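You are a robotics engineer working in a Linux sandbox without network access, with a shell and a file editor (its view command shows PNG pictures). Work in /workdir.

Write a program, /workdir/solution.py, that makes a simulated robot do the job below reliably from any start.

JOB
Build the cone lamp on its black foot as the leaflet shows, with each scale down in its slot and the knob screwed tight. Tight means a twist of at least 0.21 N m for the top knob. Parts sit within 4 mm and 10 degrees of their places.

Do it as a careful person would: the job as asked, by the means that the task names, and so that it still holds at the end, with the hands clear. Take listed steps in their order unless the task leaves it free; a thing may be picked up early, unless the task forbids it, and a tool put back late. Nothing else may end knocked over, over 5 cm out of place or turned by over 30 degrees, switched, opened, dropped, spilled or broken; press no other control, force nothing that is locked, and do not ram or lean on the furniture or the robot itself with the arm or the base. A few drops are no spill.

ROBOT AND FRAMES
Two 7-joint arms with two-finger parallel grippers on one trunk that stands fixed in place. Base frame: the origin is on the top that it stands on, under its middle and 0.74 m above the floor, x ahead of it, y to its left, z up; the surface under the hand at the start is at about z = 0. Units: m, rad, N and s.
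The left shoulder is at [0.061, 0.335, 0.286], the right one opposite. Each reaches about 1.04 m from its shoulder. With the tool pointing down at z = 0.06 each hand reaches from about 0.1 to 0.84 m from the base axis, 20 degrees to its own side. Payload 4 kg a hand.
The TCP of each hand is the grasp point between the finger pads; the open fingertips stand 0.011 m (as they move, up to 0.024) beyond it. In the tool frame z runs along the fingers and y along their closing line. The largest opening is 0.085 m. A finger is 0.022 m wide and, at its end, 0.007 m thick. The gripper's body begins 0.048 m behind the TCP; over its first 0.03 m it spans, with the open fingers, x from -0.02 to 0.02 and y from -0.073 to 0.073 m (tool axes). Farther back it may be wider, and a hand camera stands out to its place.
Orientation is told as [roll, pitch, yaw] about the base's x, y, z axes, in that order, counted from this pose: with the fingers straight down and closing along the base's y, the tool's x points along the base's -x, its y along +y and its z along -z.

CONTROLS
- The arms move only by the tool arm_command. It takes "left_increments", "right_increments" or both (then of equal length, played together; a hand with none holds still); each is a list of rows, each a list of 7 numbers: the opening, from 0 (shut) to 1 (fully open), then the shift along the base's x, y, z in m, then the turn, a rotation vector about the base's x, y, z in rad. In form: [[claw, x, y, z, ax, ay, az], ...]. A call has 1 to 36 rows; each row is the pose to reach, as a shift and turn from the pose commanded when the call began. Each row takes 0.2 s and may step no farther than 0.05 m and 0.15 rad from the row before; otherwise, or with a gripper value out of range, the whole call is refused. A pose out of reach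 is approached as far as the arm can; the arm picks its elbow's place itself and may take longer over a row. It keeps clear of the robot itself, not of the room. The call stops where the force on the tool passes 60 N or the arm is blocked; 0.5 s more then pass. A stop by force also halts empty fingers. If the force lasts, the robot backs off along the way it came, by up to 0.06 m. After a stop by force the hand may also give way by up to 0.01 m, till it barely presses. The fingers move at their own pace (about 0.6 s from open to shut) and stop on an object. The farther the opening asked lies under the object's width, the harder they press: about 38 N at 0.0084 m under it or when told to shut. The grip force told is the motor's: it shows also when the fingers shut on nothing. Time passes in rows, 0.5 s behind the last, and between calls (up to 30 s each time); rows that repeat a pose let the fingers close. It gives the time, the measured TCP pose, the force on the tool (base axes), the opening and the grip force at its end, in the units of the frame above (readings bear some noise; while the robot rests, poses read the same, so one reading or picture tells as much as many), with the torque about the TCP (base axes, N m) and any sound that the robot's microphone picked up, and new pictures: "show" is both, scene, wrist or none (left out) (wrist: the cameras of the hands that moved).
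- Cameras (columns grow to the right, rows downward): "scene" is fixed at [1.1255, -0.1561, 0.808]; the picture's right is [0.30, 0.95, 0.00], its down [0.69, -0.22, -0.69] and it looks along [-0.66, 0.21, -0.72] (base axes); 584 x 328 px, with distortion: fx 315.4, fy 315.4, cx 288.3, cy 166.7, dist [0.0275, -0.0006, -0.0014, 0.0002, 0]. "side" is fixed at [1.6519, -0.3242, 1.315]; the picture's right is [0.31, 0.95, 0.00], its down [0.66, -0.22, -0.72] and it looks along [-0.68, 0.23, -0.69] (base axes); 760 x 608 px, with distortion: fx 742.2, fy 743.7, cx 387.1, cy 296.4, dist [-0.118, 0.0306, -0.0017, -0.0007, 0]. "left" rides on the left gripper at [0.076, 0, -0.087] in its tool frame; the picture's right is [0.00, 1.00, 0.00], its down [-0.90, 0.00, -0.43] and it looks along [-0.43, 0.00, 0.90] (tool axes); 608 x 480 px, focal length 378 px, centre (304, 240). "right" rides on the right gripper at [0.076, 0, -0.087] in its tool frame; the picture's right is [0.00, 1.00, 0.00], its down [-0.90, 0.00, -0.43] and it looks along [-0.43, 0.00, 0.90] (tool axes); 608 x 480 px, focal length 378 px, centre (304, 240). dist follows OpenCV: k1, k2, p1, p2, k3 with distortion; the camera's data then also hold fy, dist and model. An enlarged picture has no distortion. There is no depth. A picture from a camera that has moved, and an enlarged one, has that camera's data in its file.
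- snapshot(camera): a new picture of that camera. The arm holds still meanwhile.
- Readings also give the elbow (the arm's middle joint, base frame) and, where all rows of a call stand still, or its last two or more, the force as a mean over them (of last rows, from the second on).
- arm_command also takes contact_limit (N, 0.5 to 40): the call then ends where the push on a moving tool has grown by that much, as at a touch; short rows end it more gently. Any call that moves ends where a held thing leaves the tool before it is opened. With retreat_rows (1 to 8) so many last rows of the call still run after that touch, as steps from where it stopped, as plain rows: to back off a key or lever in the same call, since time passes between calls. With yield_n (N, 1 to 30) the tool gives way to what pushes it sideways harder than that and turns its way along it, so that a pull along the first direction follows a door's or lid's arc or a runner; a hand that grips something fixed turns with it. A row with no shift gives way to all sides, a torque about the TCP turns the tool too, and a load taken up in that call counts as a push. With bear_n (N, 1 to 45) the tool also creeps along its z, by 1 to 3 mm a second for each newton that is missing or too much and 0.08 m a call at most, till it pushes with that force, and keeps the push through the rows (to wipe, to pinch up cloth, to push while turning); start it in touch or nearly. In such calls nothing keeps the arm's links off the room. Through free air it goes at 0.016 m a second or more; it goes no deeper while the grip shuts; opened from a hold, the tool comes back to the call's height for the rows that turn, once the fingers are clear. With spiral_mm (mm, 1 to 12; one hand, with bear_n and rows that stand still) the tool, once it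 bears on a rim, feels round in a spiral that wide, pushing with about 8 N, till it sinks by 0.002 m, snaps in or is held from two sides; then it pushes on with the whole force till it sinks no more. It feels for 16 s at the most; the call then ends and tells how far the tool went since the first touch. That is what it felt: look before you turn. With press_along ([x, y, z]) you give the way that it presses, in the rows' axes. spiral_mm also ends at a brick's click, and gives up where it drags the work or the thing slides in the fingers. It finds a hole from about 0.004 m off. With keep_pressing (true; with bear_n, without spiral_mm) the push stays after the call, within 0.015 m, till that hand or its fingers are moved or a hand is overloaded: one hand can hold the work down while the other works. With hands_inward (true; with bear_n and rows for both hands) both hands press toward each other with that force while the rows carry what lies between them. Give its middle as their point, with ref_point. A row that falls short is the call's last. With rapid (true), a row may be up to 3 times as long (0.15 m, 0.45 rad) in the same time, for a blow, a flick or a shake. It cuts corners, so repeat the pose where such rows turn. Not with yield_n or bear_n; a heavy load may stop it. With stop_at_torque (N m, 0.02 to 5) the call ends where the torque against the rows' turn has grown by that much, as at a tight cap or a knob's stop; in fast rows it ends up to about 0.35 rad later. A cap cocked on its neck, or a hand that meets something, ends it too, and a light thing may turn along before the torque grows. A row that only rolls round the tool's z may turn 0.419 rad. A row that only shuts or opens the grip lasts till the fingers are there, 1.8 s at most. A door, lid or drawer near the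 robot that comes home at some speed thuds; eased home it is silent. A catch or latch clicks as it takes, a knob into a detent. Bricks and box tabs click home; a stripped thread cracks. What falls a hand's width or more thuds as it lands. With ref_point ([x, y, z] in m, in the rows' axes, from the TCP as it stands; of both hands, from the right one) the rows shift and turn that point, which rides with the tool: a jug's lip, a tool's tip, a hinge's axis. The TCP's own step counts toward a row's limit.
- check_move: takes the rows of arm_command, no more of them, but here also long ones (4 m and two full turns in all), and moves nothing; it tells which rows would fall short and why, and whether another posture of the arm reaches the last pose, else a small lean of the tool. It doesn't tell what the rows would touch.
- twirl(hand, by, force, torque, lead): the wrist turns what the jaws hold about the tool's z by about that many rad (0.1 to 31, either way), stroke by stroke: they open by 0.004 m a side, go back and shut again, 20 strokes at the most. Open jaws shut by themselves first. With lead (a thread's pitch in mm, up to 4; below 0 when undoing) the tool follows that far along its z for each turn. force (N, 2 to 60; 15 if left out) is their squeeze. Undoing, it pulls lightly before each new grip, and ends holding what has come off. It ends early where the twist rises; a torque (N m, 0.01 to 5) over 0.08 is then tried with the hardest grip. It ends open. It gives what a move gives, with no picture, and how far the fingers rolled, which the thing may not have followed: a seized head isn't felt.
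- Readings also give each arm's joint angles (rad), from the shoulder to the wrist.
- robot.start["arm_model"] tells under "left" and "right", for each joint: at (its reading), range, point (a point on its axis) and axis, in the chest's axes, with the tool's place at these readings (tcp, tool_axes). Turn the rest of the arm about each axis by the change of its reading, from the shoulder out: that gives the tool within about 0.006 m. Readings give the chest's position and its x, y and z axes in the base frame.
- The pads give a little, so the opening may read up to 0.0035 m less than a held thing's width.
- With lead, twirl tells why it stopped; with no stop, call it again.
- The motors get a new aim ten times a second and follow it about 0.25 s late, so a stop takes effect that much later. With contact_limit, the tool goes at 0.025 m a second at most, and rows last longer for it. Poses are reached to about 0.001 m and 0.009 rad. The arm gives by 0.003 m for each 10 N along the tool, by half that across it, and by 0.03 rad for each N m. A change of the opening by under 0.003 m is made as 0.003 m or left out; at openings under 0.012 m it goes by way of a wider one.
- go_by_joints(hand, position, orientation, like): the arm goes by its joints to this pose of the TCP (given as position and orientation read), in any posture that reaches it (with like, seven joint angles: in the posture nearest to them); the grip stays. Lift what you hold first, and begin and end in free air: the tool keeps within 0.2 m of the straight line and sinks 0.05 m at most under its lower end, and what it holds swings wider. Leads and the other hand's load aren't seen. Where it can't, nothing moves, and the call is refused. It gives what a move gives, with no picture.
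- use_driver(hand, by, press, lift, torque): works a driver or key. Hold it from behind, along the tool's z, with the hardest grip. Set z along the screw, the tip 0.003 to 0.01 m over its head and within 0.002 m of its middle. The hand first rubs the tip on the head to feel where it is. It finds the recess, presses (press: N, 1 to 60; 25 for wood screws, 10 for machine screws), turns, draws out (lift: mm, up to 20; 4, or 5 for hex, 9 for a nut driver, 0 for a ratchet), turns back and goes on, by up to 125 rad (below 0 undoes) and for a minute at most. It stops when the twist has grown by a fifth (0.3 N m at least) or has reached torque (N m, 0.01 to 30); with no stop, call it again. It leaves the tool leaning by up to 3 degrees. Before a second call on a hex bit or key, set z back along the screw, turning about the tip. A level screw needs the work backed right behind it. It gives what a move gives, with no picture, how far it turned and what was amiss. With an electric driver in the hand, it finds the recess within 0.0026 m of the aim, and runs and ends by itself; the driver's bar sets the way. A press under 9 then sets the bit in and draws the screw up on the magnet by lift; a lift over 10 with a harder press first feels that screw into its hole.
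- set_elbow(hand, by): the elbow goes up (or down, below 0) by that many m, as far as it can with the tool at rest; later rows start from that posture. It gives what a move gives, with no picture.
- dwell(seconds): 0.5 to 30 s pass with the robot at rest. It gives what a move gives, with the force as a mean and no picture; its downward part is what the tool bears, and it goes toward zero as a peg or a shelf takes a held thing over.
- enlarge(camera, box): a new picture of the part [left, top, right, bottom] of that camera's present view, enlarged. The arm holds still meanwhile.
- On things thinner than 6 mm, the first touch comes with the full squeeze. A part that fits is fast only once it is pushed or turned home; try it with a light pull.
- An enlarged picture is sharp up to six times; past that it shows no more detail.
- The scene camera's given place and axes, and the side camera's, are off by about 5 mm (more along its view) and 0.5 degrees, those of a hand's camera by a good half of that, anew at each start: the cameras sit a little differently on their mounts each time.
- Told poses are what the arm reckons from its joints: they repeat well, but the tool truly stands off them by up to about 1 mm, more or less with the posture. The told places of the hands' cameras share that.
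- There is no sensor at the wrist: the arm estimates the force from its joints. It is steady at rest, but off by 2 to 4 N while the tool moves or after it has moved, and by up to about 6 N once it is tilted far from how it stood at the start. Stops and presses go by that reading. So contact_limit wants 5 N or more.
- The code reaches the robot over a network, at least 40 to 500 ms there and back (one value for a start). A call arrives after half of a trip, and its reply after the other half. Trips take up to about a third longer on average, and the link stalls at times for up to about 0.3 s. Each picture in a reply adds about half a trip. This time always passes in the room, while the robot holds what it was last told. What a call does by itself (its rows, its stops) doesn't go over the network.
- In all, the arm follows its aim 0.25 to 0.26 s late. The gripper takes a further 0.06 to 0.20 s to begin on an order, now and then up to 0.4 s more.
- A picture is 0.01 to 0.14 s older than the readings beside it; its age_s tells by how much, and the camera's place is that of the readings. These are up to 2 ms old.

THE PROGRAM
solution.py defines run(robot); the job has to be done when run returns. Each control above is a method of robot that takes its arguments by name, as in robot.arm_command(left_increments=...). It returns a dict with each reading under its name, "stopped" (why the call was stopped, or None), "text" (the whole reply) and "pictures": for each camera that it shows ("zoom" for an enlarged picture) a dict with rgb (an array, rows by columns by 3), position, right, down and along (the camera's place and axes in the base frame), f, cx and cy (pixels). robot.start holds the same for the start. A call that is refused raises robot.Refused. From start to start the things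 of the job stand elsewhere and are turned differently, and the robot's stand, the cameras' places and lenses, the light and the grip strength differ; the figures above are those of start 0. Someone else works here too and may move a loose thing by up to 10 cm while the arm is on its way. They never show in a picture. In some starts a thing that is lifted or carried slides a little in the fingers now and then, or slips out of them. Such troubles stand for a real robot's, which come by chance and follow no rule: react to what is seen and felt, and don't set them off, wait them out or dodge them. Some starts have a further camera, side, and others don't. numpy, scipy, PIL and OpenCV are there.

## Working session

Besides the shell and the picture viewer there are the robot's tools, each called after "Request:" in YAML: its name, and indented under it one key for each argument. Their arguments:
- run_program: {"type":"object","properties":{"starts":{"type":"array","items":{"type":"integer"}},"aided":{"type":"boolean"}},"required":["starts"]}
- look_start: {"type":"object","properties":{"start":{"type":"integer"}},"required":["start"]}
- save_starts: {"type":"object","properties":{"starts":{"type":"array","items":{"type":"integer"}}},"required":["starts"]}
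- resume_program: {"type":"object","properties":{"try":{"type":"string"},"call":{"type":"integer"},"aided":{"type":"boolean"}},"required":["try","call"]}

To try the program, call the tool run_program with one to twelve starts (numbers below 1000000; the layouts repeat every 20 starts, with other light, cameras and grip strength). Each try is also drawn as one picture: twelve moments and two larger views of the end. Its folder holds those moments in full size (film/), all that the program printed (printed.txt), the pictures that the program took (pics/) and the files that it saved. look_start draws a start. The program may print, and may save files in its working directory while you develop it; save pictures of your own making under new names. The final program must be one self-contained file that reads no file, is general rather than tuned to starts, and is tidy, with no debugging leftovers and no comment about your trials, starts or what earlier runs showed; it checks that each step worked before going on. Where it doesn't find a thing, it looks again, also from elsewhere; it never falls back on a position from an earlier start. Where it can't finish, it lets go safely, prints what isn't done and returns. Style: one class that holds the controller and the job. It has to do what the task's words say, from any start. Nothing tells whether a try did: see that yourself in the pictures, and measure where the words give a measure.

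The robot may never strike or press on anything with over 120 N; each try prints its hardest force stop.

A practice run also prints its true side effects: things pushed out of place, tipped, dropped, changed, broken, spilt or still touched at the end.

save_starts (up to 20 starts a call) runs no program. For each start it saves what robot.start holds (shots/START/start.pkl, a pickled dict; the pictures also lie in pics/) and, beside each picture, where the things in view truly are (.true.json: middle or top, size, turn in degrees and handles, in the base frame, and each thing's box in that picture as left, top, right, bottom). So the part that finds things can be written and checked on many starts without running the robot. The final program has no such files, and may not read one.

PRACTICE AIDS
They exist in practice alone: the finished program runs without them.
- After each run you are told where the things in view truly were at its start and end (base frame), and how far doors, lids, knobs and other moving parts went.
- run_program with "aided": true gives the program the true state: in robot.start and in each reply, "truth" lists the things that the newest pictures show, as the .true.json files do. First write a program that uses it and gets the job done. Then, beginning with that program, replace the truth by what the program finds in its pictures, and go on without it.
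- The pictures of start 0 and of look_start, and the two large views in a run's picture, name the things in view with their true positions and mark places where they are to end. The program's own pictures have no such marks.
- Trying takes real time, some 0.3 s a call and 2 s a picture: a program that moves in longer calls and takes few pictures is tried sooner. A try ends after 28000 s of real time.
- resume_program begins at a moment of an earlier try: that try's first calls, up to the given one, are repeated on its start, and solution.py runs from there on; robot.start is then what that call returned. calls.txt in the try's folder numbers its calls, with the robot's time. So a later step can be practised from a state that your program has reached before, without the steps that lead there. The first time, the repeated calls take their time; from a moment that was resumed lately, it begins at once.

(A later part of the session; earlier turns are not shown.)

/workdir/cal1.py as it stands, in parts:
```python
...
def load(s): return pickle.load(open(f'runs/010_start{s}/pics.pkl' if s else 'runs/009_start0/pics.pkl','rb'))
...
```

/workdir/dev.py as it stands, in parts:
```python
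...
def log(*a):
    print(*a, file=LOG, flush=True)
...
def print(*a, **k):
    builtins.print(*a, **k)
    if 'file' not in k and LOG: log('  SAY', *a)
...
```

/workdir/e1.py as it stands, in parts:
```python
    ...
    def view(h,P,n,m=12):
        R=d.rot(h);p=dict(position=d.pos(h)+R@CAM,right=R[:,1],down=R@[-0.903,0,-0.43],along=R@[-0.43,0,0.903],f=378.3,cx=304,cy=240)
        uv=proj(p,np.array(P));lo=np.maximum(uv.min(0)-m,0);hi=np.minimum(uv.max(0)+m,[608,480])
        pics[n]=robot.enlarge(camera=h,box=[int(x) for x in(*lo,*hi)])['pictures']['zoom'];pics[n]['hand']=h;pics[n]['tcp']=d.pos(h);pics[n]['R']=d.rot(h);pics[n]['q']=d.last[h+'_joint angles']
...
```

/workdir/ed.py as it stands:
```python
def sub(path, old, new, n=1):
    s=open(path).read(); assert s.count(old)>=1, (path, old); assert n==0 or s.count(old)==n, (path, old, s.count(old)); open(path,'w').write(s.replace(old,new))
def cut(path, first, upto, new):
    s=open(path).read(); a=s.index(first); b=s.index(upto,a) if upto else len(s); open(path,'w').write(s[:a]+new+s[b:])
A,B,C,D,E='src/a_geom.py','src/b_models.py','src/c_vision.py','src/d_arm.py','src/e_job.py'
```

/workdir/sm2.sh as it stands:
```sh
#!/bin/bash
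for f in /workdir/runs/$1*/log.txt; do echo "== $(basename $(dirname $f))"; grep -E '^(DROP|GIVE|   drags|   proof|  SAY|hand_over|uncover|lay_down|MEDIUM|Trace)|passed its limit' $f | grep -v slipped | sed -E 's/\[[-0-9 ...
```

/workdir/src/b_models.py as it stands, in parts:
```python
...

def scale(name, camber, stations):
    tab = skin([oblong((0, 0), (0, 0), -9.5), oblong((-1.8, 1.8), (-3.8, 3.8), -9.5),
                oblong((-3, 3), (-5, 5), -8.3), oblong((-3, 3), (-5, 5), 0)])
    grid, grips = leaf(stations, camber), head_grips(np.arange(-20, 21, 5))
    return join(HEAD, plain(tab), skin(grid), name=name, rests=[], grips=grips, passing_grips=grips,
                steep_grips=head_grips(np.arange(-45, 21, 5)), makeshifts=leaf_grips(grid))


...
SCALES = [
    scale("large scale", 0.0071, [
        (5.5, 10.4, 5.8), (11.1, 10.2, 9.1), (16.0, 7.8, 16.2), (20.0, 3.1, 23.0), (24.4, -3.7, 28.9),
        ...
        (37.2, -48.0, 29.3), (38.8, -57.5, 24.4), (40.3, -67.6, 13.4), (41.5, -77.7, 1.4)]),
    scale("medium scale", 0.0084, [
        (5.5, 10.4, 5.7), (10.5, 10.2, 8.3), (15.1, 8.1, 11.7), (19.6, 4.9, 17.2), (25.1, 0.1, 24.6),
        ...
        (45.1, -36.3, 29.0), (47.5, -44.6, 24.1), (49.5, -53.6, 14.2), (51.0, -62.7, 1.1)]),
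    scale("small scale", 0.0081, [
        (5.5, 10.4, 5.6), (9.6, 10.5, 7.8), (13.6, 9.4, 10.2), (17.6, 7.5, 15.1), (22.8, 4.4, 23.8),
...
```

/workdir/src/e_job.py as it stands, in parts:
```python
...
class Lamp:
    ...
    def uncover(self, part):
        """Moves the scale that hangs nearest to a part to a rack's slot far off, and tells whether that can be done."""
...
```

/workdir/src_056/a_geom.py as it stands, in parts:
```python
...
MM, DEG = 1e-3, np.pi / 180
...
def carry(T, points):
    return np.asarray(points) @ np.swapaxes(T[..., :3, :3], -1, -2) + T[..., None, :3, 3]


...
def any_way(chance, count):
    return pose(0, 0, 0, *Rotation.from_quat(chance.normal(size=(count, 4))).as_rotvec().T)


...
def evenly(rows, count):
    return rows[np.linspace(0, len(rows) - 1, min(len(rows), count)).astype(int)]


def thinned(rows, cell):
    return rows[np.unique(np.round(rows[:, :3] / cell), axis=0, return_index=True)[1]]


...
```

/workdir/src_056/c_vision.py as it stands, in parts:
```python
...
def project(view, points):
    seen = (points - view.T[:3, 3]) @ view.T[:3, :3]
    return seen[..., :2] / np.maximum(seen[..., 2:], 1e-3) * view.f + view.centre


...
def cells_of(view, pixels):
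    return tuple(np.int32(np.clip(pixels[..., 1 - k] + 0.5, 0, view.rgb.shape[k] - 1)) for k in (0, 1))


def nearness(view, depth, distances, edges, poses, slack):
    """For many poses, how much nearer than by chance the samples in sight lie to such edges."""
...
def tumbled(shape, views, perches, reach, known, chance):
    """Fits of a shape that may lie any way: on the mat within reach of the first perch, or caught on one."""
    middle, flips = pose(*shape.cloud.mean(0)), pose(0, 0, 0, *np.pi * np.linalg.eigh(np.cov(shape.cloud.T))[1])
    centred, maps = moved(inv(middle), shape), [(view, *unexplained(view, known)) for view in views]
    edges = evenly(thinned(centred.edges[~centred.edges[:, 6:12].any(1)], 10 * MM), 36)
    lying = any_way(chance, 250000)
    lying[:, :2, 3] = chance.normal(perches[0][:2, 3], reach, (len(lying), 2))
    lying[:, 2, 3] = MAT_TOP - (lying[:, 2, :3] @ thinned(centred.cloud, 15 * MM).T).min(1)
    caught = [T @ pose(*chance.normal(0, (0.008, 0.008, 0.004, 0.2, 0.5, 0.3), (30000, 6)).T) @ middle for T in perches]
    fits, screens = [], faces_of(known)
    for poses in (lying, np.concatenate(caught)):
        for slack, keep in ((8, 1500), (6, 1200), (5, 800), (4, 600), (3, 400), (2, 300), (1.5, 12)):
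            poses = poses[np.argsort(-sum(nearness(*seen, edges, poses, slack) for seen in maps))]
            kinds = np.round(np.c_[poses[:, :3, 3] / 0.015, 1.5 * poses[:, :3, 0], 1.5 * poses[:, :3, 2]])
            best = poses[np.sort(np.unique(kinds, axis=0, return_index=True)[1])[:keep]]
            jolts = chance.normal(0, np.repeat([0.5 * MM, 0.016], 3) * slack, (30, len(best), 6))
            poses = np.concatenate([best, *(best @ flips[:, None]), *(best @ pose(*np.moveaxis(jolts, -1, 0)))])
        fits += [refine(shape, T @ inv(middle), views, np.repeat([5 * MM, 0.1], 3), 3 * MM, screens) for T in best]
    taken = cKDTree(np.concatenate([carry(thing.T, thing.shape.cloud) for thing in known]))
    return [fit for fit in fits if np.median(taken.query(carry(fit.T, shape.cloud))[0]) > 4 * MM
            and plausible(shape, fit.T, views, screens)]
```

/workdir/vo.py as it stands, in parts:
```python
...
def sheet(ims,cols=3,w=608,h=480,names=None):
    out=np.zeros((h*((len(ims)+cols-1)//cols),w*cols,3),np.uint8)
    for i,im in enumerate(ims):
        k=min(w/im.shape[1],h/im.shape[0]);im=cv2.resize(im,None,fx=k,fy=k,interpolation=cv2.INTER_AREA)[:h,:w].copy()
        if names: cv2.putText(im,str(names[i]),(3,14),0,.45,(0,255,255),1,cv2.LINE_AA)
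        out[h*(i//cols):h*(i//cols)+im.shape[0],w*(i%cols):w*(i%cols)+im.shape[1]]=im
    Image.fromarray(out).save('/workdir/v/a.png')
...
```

```bash
cd /workdir
cat lastv.py; grep -n -A22 "^DROP" runs/057_start240/log.txt | cut -c1-150 | head -40; sed -n 205,262p src/c_vision.py
```

```text
import sys,glob,pickle,numpy as np
from PIL import Image
d=glob.glob(f'/workdir/runs/{sys.argv[1]}*')[0]
ns=[int(a) for a in sys.argv[2:]]
if len(ns)==1 and ns[0]<0: ns=sorted(int(f.split('/v')[-1][:-4]) for f in glob.glob(d+'/v*.pkl'))[ns[0]:]
import os
c=min(3,len(ns)); W=Image.new('RGB',(500*c,400*((len(ns)+2)//3)))
for i,n in enumerate(ns):
    if os.path.exists(f'{d}/v{n}.jpg'): im=Image.open(f'{d}/v{n}.jpg')
    else: im=Image.fromarray((255*(pickle.load(open(f'{d}/v{n}.pkl','rb'))['rgb']/255.)**0.6).astype(np.uint8))
    im.thumbnail((500,400)); W.paste(im,(i%3*500,i//3*400))
W.save('/workdir/v/a.png')
262:DROP medium scale [326.  282.  205.3] yaw -45.1 lean 0.8 kit [[-298.3   99.7  205.3]]
263-      #397 arm_command  ['heard: thud']
264-  SAY Trying again: the medium scale slipped out of the fingers.
265-insert_scale medium ring #398 t=751 cpu=49
266-retrieve medium scale #398 t=751 cpu=49
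267-search medium scale #398 t=751 cpu=49
268-    refine medium scale v56 [ 4.  -0.  -0.6 -0.3  1.5  1.3] share 0.11 n 113
269-    refine medium scale v56 [ 4.  -0.  -0.6 -0.3  1.5  1.3] share 0.11 n 113
270-    refine medium scale v56 [-0.6 -1.  -0.6 -2.6  2.1 -1.7] share 0.12 n 113
271-    refine medium scale v56 [ 3.  -2.  -0.3  1.4 -0.3  0.3] share 0.10 n 98
272-    detect medium scale v56 [0. 0. 0.] yaw 0.0 lean 0.0 share 0.00 n 0
273-    tumbled medium scale v60 [464. 214.  39.] [71.  4. 74.] weight 0.26 share 0.33 n 554
274-    refine medium scale v60 [ 0.5 -0.1  4.2 -2.8 -1.9  7.7] share 0.13 n 600
275-    refine medium scale v60 [ 0.5 -0.1  4.2 -2.8 -1.9  7.7] share 0.13 n 600
276-    refine medium scale v60 [ 0.4  1.3  1.8 -5.4  4.1  6.1] share 0.11 n 561
277-    refine medium scale v60 [ 0.4 -0.9  3.   1.   4.2 -1.1] share 0.10 n 533
278-    detect medium scale v60 [0. 0. 0.] yaw 0.0 lean 0.0 share 0.00 n 0
279-    tumbled medium scale v60 [464. 214.  38.] [71.  3. 77.] weight 0.26 share 0.33 n 560
280-    refine medium scale v60 [ 0.5 -0.1  4.2 -2.8 -1.9  7.7] share 0.13 n 600
281-    refine medium scale v60 [ 0.5 -0.1  4.2 -2.8 -1.9  7.7] share 0.13 n 600
282-    refine medium scale v60 [ 0.4  1.3  1.8 -5.4  4.1  6.1] share 0.11 n 561
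283-    refine medium scale v60 [ 0.4 -0.9  3.   1.   4.2 -1.1] share 0.10 n 533
284-    detect medium scale v60 [0. 0. 0.] yaw 0.0 lean 0.0 share 0.00 n 0
    for rest, mark, width, hue in shape.rests:
        mark = carry(rest, np.array([mark]) * MM)[0]
        lying, upright = pose(*-mark) @ rest, abs(rest[2, 2]) > 0.99
        step = min(7.5 * DEG, 3.5 * MM / norm(carry(lying, shape.edges[:, :3])[:, :2], axis=1).mean())
        fold, stray = shape.fold if upright else 1, (1.5 + width / 7) * MM
        turns = np.arange(0, 2 * np.pi / fold, step) if fold else np.zeros(1)
        shifts = spread(x=(stray, 2.5 * MM) if upright else (shape.height / 3, shape.height / 17), y=(stray, 2.5 * MM))
        above = Record(T=pose(z=0.45, rx=np.pi), f=300, centre=300, rgb=np.zeros((600, 600)), fingers=NO_FACES)
        edges = visible(above, shape, lying)
        for view in views:
            places = spots(view, width * MM, level + mark[2], hue, 40 if upright else 12, others)
            guesses = pose(*places.T)[:, None, None] @ pose(rz=turns)[:, None] @ shifts @ lying
            middle = pose(*onto(view, view.centre[None], level + mark[2])[0])
            for T in best_poses(shape, middle, guesses.reshape(-1, 4, 4), view, 2.5 * MM, 3, edges=edges):
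                fits.append(refine(shape, T, [view], give, 5 * MM, others))
    likely = (fit for fit in sorted(fits, key=merit, reverse=True) if plausible(shape, fit.T, views, others))
    fits = [refine(shape, fit.T, views, give, 4 * MM, others) for fit in itertools.islice(likely, 5)]
    fits = [fit for fit in fits if plausible(shape, fit.T, views, others)]
    return max(fits, key=merit, default=NO_FIT)


def unexplained(view, known):
    """The depth of the known things in a view, and for eight directions the way to an edge that is not theirs."""
    slopes = np.array([cv2.Sobel(view.root, cv2.CV_32F, k, 1 - k) for k in (1, 0)])
    gx, gy = np.take_along_axis(slopes, (slopes ** 2).sum(0).argmax(-1)[None, ..., None], -1)[..., 0]
    faint = 70 + 150 * np.median(np.hypot(gx, gy))
    edges = cv2.Canny(np.int16(gx * 100), np.int16(gy * 100), faint, 2 * faint, L2gradient=True)
    depth, screens = np.full(edges.shape, 9, np.float32), faces_of(known)
    for thing in known:
        for pixel in project(view, carry(thing.T, visible(view, thing.shape, thing.T, screens)[:, :3])):
            cv2.circle(edges, np.int32(pixel + 0.5), 3, 0, -1)
        points = carry(thing.T, thing.shape.cloud)
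        np.minimum.at(depth, cells_of(view, project(view, points)), (points - view.T[:3, 3]) @ view.T[:3, 2])
    depth = np.pad(cv2.erode(depth, np.ones((5, 5)))[1:-1, 1:-1], 1)
    for corners in project(view, view.fingers):
        cv2.fillConvexPoly(depth, np.int32(corners), 0)
    askew = np.cos(2 * np.arctan2(gy, gx) - np.arange(8)[:, None, None] * np.pi / 4) < 0.8
    return depth, np.array([cv2.distanceTransform(np.uint8(blank), cv2.DIST_L2, 3) for blank in askew | (edges == 0)])


def cells_of(view, pixels):
    return tuple(np.int32(np.clip(pixels[..., 1 - k] + 0.5, 0, view.rgb.shape[k] - 1)) for k in (0, 1))


def nearness(view, depth, distances, edges, poses, slack):
    """For many poses, how much nearer than by chance the samples in sight lie to such edges."""
    near, scores = np.exp(-0.5 * (distances / slack) ** 2), []
    near -= cv2.GaussianBlur(near.mean(0), (0, 0), 3 * slack + 6)
    for chunk in np.array_split(poses, len(poses) // 2000 + 1):
        pixels, normal = traced(view, edges, chunk)
        direction = np.int32(np.arctan2(normal[..., 1], normal[..., 0]) * (8 / np.pi) + 8.5) % 8
        axis, cells = (inv(view.T) @ chunk)[:, 2], cells_of(view, pixels)
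        in_sight = axis[:, :3] @ edges[:, :3].T + axis[:, 3:] < depth[cells] + (5 + slack) * MM
        scores.append((near[(direction, *cells)] * in_sight).mean(1))
    return np.concatenate(scores)


def tumbled(shape, views, perches, reach, known, chance):
```

```bash
cd /workdir && python lastv.py 057_start240 56 57 58 59 60; sed -n 150,204p src/c_vision.py
```

```text
            change -= np.linalg.solve((slope * weight) @ slope.T + prior, (slope * weight) @ errors[0] + prior @ change)
        T = start @ pose(*change)
    hits = np.exp(-0.5 * errors[0] ** 2) * np.clip(strength / 0.5 - 0.4, 0, 1)
    return Record(T=T, share=hits.mean(), count=len(hits))


def spots(view, width, height, hue, count, others):
    """The places, at a height, of the most marked spots of a hue and about that width."""
    sigma = width * view.f / max(view.T[2, 3] - height, 0.05) / 2.8
    shrink = max(1.0, sigma / 4)
    shade = np.log(view.root) @ np.float32(hue)
    shade = cv2.resize(shade, None, fx=1 / shrink, fy=1 / shrink, interpolation=cv2.INTER_AREA)
    inner, outer = (cv2.GaussianBlur(shade, (0, 0), k * sigma / shrink) for k in (0.8, 1.3))
    mark = inner - outer
    rows, columns = np.nonzero((mark == cv2.dilate(mark, np.ones((7, 7)))) & (mark > 0.005))
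    pixels = (np.c_[columns, rows][np.argsort(-mark[rows, columns])] + 0.5) * shrink - 0.5
    places = onto(view, pixels[:5 * count], height)
    return places[~covered(view, places, np.concatenate([view.fingers, *others]))][:count]


def best_poses(shape, T, guesses, view, slack, count, others=(), edges=None):
    """The few guesses, unlike each other, that the picture supports best."""
    edges = visible(view, shape, T, others) if edges is None else edges
    if len(edges) < 8 or not len(guesses):
        return [T]
    for samples, keep in ((31, 1500), (150, 100)):
        if len(guesses) > keep or keep == 100:
            scores = support(view, evenly(edges, samples), guesses, slack * resolution(view, T))
            guesses = guesses[np.argsort(-scores)[:keep]]
    chosen = []
    while len(guesses) and len(chosen) < count:
        chosen.append(guesses[0])
        gaps = cKDTree(carry(guesses[0], edges[:, :3])).query(carry(guesses, evenly(edges, 20)[:, :3]))[0]
        guesses = guesses[gaps.mean(1) > slack + MM]
    return chosen


def merit(fit):
    return fit.share * fit.count / (fit.count + 25)


def weight(fit):
    """The merit of a fit to several views, in which much of the shape should show."""
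    return fit.share * fit.count / (fit.count + 150)


def locate(shape, T, views, guesses, give, slack, others=()):
    """The best fit among guesses round a pose."""
    starts = best_poses(shape, T, guesses, views[-1], slack, 3, others)
    return max((refine(shape, start, views, give, 2 * slack, others) for start in starts), key=merit)


def detect(shape, views, level, give, others=()):
    """Searches whole pictures for a shape that rests at a level, and gives the best fit."""
    fits = []
```

View /workdir/v/a.png

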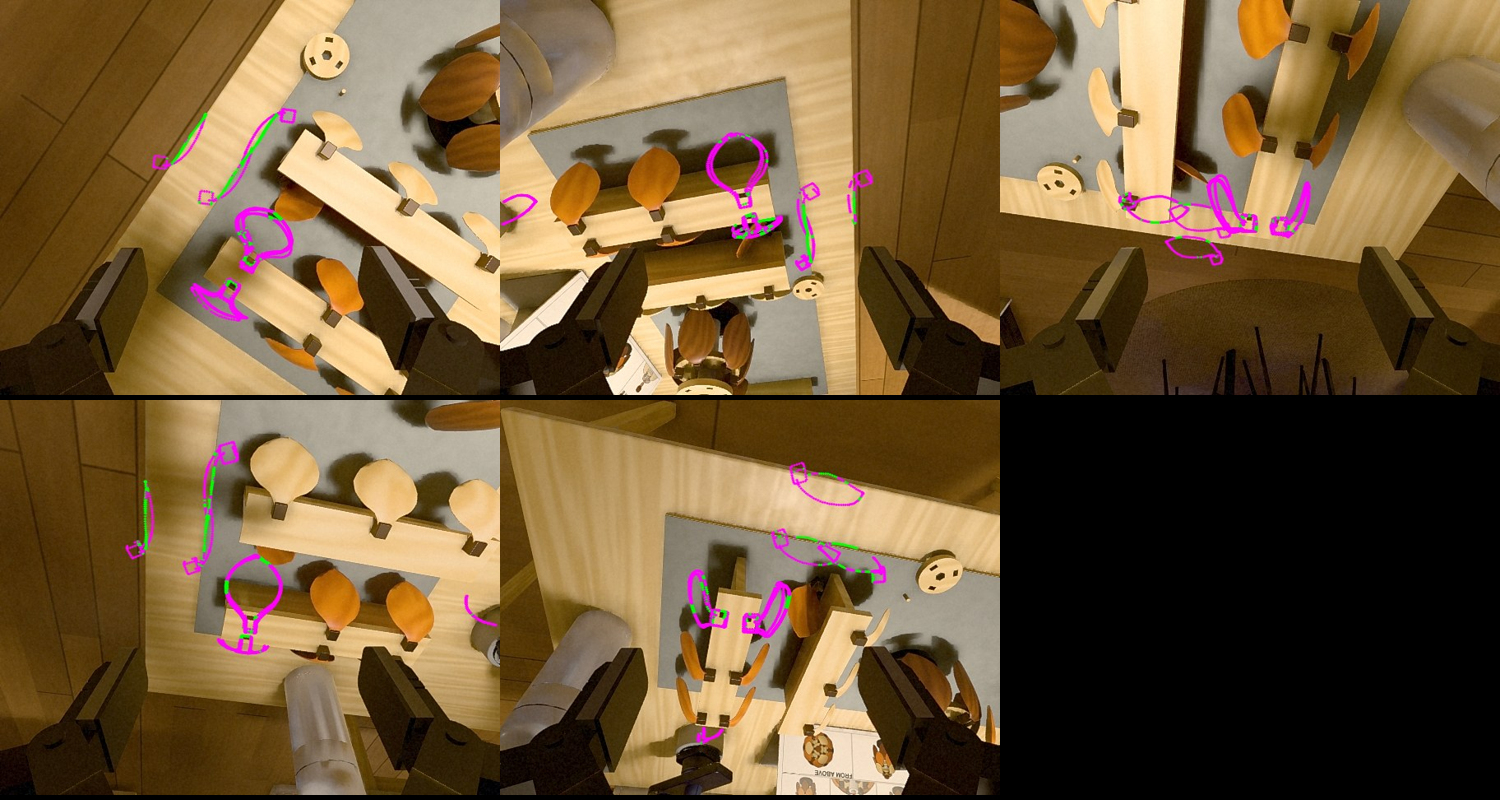

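```bash
cd /workdir && cat > t64.py <<'E'
"""test set of searches for fallen scales: (run, state, view numbers, middle or None)"""
from vo import *
import re
def episodes(pattern):
    out=[]
    for f in sorted(glob.glob(f'runs/{pattern}*/log.txt')):
        run=f.split('/')[1]; L=open(f).read()
        for m in re.finditer(r'retrieve (\w+ scale) #(\d+).*\nsearch.*\n((?: {3,}.*\n)+)',L):
            body=m[3]; vs=[int(v) for v in re.findall(r'(?:detect) \w+ scale v(\d+)',body)]
            if len(vs)<2: continue
            pr=re.findall(r'proof \w+ scale \[(.*?)\] yaw (\S+) lean (\S+) .* (\S+)\n',body)
            best=max(pr,key=lambda p:float(p[3]),default=None)
            whole=[n for n in range(vs[0],vs[1]+1) if pickle.load(open(f'runs/{run}/v{n}.pkl','rb'))['f']<400]
            out.append((run,int(m[2]),m[1],whole,best and (np.array(best[0].split(),float),float(best[2]),float(best[3]))))
    return out
if __name__=='__main__':
    E=[];last=None
    for e in episodes('057')+episodes('051')+episodes('054')+episodes('050'):
        key=(e[0],None if not e[4] or e[4][2]<.45 else (tuple((e[4][0]/12).round()),round(e[4][1]/20)))
        if key!=last: E.append(e); print(len(E)-1,e[0][:3],e[0][9:],e[1],e[2][0],len(e[3]),e[4] and (e[4][0].round(),round(e[4][1]),e[4][2]),end=' | ' if len(E)%2 else '\n')
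        last=key
    pickle.dump(E,open('episodes.pkl','wb'))
E
python t64.py | sed -E 's/array//g; s/\. *,/,/g; s/ +/ /g'; sed -n 1,40p src/c_vision.py; grep -n "def plausible" -A16 src/c_vision.py;  grep -n "def differ" -A6 src/c_vision.py
```

```text
0 057 240 398 m 5 None | 1 057 241 487 m 5 (([318, 149, 26.]), 142, 0.67)
2 057 241 589 m 5 (([286, 135, 25.]), 142, 0.66) | 3 057 242 513 m 5 (([464, 212, 41.]), 72, 0.17)
4 057 243 211 l 5 (([ 639, -315, 107.]), 32, 0.6) | 5 057 243 495 m 5 (([242, 80, 26.]), 143, 0.64)
6 057 243 915 m 5 (([237, 75, 25.]), 142, 0.66) | 7 057 243 1176 m 5 (([268, 112, 17.]), 90, 0.63)
8 057 243 1241 m 5 (([242, 81, 17.]), 90, 0.55) | 9 057 243 1319 m 5 (([216, 51, 16.]), 91, 0.6)
10 057 243 1395 m 5 (([205, 28, 16.]), 90, 0.6) | 11 057 243 1464 m 5 (([174, 28, 17.]), 145, 0.66)
12 057 244 400 m 5 (([348, 177, 17.]), 90, 0.57) | 13 057 244 857 m 5 (([398, 234, 36.]), 62, 0.44)
14 057 244 1043 m 5 (([354, 179, 18.]), 90, 0.64) | 15 057 244 1101 m 5 None
16 057 245 398 m 5 (([321, 156, 26.]), 142, 0.67) | 17 057 245 515 m 5 (([322, 170, -7.]), 87, 0.48)
18 057 245 573 m 5 None | 19 057 245 638 m 5 (([262, 145, 26.]), 142, 0.68)
20 057 245 699 m 5 (([392, 266, 25.]), 142, 0.63) | 21 057 245 805 m 5 (([252, 106, 26.]), 142, 0.64)
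22 057 245 867 m 5 None | 23 057 246 417 m 5 (([236, 57, 24.]), 179, 0.6)
24 057 247 423 m 5 (([235, 118, -6.]), 89, 0.52) | 25 057 247 560 m 5 None
26 051 125 404 m 5 (([297, 154, -6.]), 88, 0.53) | 27 051 125 471 m 5 (([311, 150, 25.]), 142, 0.65)
28 051 125 546 m 5 (([339, 187, 25.]), 142, 0.64) | 29 051 141 437 m 5 (([322, 288, 108.]), 28, 0.63)
30 051 149 273 l 5 (([656, -74, 15.]), 70, 0.72) | 31 051 151 923 s 5 (([466, 133, 26.]), 145, 0.7)
32 051 158 469 l 5 (([ 781, -172, 106.]), 18, 0.61) | 33 054 200 558 m 5 (([181, 141, 108.]), 58, 0.64)
34 054 207 295 l 5 (([ 500, -221, 27.]), 90, 0.68) | 35 054 207 368 l 5 (([ 496, -222, 27.]), 74, 0.65)
36 054 215 703 s 5 (([500, 84, 18.]), 30, 0.75) | 37 054 216 243 l 5 (([ 640, -315, 107.]), 35, 0.58)
38 054 216 468 l 5 None | 39 050 121 401 l 5 (([389, -44, 130.]), 59, 0.67)
40 050 121 486 l 5 (([664, -28, 15.]), 70, 0.73) | 41 050 123 274 l 5 (([ 725, -237, 109.]), 40, 0.6)
42 050 128 342 m 5 (([495, -44, 74.]), 31, 0.4) | 43 050 130 304 l 5 (([510, -86, 13.]), 71, 0.67)
44 050 130 469 l 5 (([ 480, -121, 25.]), 140, 0.64) | 45 050 136 169 l 5 (([497, -77, 15.]), 70, 0.68)
46 050 136 236 l 5 (([581, 1, 15.]), 70, 0.72) | 47 050 136 395 l 5 (([ 622, -256, 15.]), 70, 0.71)


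# ---------------------------------------------------------------- pictures

NO_FIT = Record(T=pose(), share=0.0, count=0)


def faces_of(things):
    return [carry(thing.T, thing.shape.faces) for thing in things]


def project(view, points):
    seen = (points - view.T[:3, 3]) @ view.T[:3, :3]
    return seen[..., :2] / np.maximum(seen[..., 2:], 1e-3) * view.f + view.centre


def onto(view, pixels, height):
    """Where the rays of pixels meet a level plane."""
    rays = np.c_[(pixels - view.centre) / view.f, np.ones(len(pixels))] @ view.T[:3, :3].T
    return view.T[:3, 3] + rays * (height - view.T[2, 3]) / rays[:, 2:]


def inside(view, pixels):
    return ((pixels > 3) & (pixels < np.array(view.rgb.shape[1::-1]) - 4)).all(-1)


def covered(view, points, faces):
    """Which points lie behind one of the triangles."""
    eye = view.T[:3, 3]
    if not len(points):
        return np.zeros(0, bool)
    pixels, corners = project(view, points), project(view, faces)
    corners = faces[((corners.max(1) > pixels.min(0)) & (corners.min(1) < pixels.max(0))).all(1)] - eye
    planes = np.cross(corners[:, [1, 2, 0]], corners[:, [2, 0, 1]])
    volume = (planes[:, 0] * corners[:, 0]).sum(1)
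    planes = (planes / np.where(np.abs(volume) < 1e-14, np.inf, volume)[:, None, None]).astype(np.float32)
    rays = (points - eye - 1.5 * MM * unit(points - eye)).astype(np.float32)
    a, b, c = (rays @ planes[:, k].T for k in range(3))
    return ((a > 0) & (b > 0) & (c > 0) & (a + b + c > 1)).any(1)

113:def plausible(shape, T, views, others):
114-    """Whether a loose shape is above the table, and a view shows a fair part of it about as red as it should be."""
115-    if not hasattr(shape, "redness"):
116-        return True
117-    samples, faces, redness = carry(T, evenly(shape.cloud, 150)), [carry(T, shape.faces), *others], []
118-    for view in views:
119-        points = samples[inside(view, project(view, samples))]
120-        points = points[~covered(view, points, np.concatenate([view.fingers, *faces]))]
121-        columns, rows = np.round(project(view, points)).astype(int).T
122-        redness.append(2 * np.log(view.root[rows, columns, 0] / view.root[rows, columns, 1]))
123-    low, high = shape.redness
124-    return (samples[:, 2].min() > -6 * MM and max(map(len, redness)) > 18
125-            and low < np.percentile(np.concatenate(redness), 65) < high)
126-
127-
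128-def refine(shape, T, views, give, slack, others=()):
129-    """Fits a pose to the edges in the views.
```

```bash
cd /workdir && sed -i 's/^    return d,part,\[V(run,k) for k in vs\]/    if getattr(part,"origin",None) is None: part.origin=part.T\n&/' t65.py; RED=1 timeout 570 python t65.py
```

```text
multiprocessing.pool.RemoteTraceback: 
"""
Traceback (most recent call last):
  File "/workdir/t65.py", line 16, in job
    fits=sorted(tumbled(part.shape,views,[part.T,*d.perches(part)],.06,d.others(part),np.random.default_rng(int(os.environ.get('SEED',1)))),key=weight,reverse=True)
                ~~~~~~~^^^^^^^^^^^^^^^^^^^^^^^^^^^^^^^^^^^^^^^^^^^^^^^^^^^^^^^^^^^^^^^^^^^^^^^^^^^^^^^^^^^^^^^^^^^^^^^^^^^^^^^^^^^^^^^^^^^^
  File "src", line 652, in tumbled
ValueError: matmul: Input operand 0 does not have enough dimensions (has 0, gufunc core with signature (n?,k),(k,m?)->(n?,m?) requires 1)
"""

The above exception was the direct cause of the following exception:

Traceback (most recent call last):
  File "/workdir/t65.py", line 28, in <module>
    with mp.Pool(2) as p: r=p.map(job,[int(a) for a in sys.argv[1:]] or range(len(EP)),1)
                            ~~~~~^^^^^^^^^^^^^^^^^^^^^^^^^^^^^^^^^^^^^^^^^^^^^^^^^^^^^^^^
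ValueError: matmul: Input operand 0 does not have enough dimensions (has 0, gufunc core with signature (n?,k),(k,m?)->(n?,m?) requires 1)
```

```bash
cd /workdir && sed -i 's/if getattr(part,"origin",None) is None:/if not isinstance(getattr(part,"origin",None),np.ndarray):/' t65.py; RED=1 timeout 570 python t65.py 2>&1 | tail -3
```

```text
0m:--/25 1m:60/55 [66 70][26 47]; 2m:56/48 [64 71][26 46]; 3m:--/25 4l:46/31 [52 64][27 42]; 5m:57/55 [60 65][24 38]; 6m:50/48 [60 65][24 38]; 7m:53/43 [62 67][23 37]; 8m:49/40 [58 66][23 38]; 9m:55/42 [57 64][23 37]; 10m:54/42 [54 63][23 37]; 11m:51/25 [62 67][23 36]; 12m:49/38 [64 70][23 42]; 13m:--/30 14m:--/36 15m:--/22 16m:43/42 [65 71][26 46]; 17m:41/43 [64 71][26 44]; 18m:--/21 19m:47/20 [66 72][36 49]; 20m:51/46 [63 70][34 48]; 21m:50/45 [63 70][24 37]; 22m:--/21 23m:51/40 [60 67][24 39]; 24m:--/48 25m:--/20 26m:50/51 [63 67][24 43]; 27m:52/51 [62 67][24 42]; 28m:51/45 [63 69][22 39]; 29m:53/35 [48 68][33 50]; 30l:64/47 [49 58][20 37]; 31s:57/50 [22 24][29 46]; 32l:54/22 [45 59][27 44]; 33m:44/35 [48 63][21 33]; 34l:57/36 [45 59][23 37]; 35l:56/32 [40 58][24 43]; 36s:56/18 [23 28][29 49]; 37l:44/25 [48 61][25 40]; 38l:62/35 [61 66][25 42]; 39l:53/33 [46 60][21 38]; 40l:68/47 [57 64][28 48]; 41l:43/19 [49 63][24 39]; 42m:--/49 43l:58/45 [51 61][22 37]; 44l:42/30 [53 64][22 38]; 45l:61/49 [52 64][26 46]; 46l:67/47 [50 62][31 48]; 47l:64/45 [55 65][28 45];
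first 36 of 48 cpu 16.1
```

```bash
cd /workdir && cat > e63.py <<'E'
from ed import *
sub(B,"def scale(name, camber, stations):","def scale(name, redness, camber, stations):")
sub(B,"name=name, rests=[], grips=grips, passing_grips=grips,","name=name, redness=redness, rests=[], grips=grips, passing_grips=grips,")
sub(B,'"large scale", 0.0071','"large scale", (0.45, 1.3), 0.0071')
sub(B,'"medium scale", 0.0084','"medium scale", (0.5, 1.3), 0.0084')
sub(B,'"small scale", 0.0081','"small scale", (0.0, 0.5), 0.0081')
sub(C,"def tumbled(",'''def likeness(view, depth, shape, poses):
    """For many poses, how much more of the shape in sight has its colour than has not."""
    redness, samples = 2 * np.log(view.root[..., 0] / view.root[..., 1]), evenly(shape.cloud, 12)
    alike = np.float32((shape.redness[0] < redness) & (redness < shape.redness[1]))
    alike -= cv2.blur(alike, (151, 151)) * float(os.environ.get("K", 1)) + float(os.environ.get("B", 0.3))
    points = carry(poses, samples)
    cells = cells_of(view, project(view, points))
    return (alike[cells] * ((points - view.T[:3, 3]) @ view.T[:3, 2] < depth[cells] - 3 * MM)).mean(1)


def tumbled(''')
sub(C,'''            poses = poses[np.argsort(-sum(nearness(*seen, edges, poses, slack) for seen in maps))]
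''','''            poses = poses[(poses[:, 2, :3] @ hull.T + poses[:, 2, 3:]).min(1) > -2 * MM]
            poses = poses[np.argsort(-sum(nearness(*seen, edges, poses, slack) + float(os.environ.get("W", 0.3)) * likeness(*seen[:2], centred, poses)
                                          for seen in maps))]
''')
sub(C,'''    lying = any_way(chance, 250000)
''','''    lying, hull, centred.redness = any_way(chance, 250000), thinned(centred.cloud, 15 * MM), shape.redness
''')
sub(C,"@ thinned(centred.cloud, 15 * MM).T).min(1)\n    caught","@ hull.T).min(1)\n    caught")
E
python e63.py; H="0 3 13 14 15 17 18 22 24 25 26 31 36 42"; for e in "W=0.15 B=0.3" "W=0.4 B=0.3"; do env $e python t65.py $H 2>&1 | tail -3; done
```

```text
0m:42/31 3m:--/0 13m:51/39 14m:--/37 15m:--/0 17m:41/34 18m:48/0 22m:--/0 24m:--/48 25m:--/0 26m:50/44 31s:57/44 36s:56/38 42m:--/48
first 7 of 14 cpu 22.0
0m:42/34 3m:41/15 13m:50/39 14m:47/36 15m:42/19 17m:41/35 18m:48/34 22m:--/0 24m:--/48 25m:--/0 26m:50/44 31s:57/44 36s:56/38 42m:--/48
first 10 of 14 cpu 22.4
```

```bash
cd /workdir && H="0 3 14 15 22 24 25 31 36 42"; for e in "W=0.8 B=0.3" "W=0.5 B=0.1" "W=0.5 B=0.4 K=0.3"; do env $e python t65.py $H 2>&1 | tail -3; done; python - <<'E'
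from t65 import *
ims=[]
for i in (22,25):
    d,part,views=load(i); ims+=[(255*(v.rgb/255.)**.7).astype(np.uint8) for v in views]
sheet(ims,5,304,240)
E
```

```text
0m:42/31 3m:41/19 14m:47/37 15m:42/0 22m:26/19 24m:--/48 25m:--/19 31s:57/44 36s:56/37 42m:--/48
first 7 of 10 cpu 22.8
0m:42/36 3m:41/19 14m:47/37 15m:42/22 22m:--/16 24m:--/48 25m:--/0 31s:57/44 36s:56/17 42m:--/49
first 6 of 10 cpu 22.9
0m:42/36 3m:41/24 14m:48/36 15m:42/20 22m:--/20 24m:--/48 25m:--/14 31s:57/44 36s:56/38 42m:--/48
first 6 of 10 cpu 21.9
```

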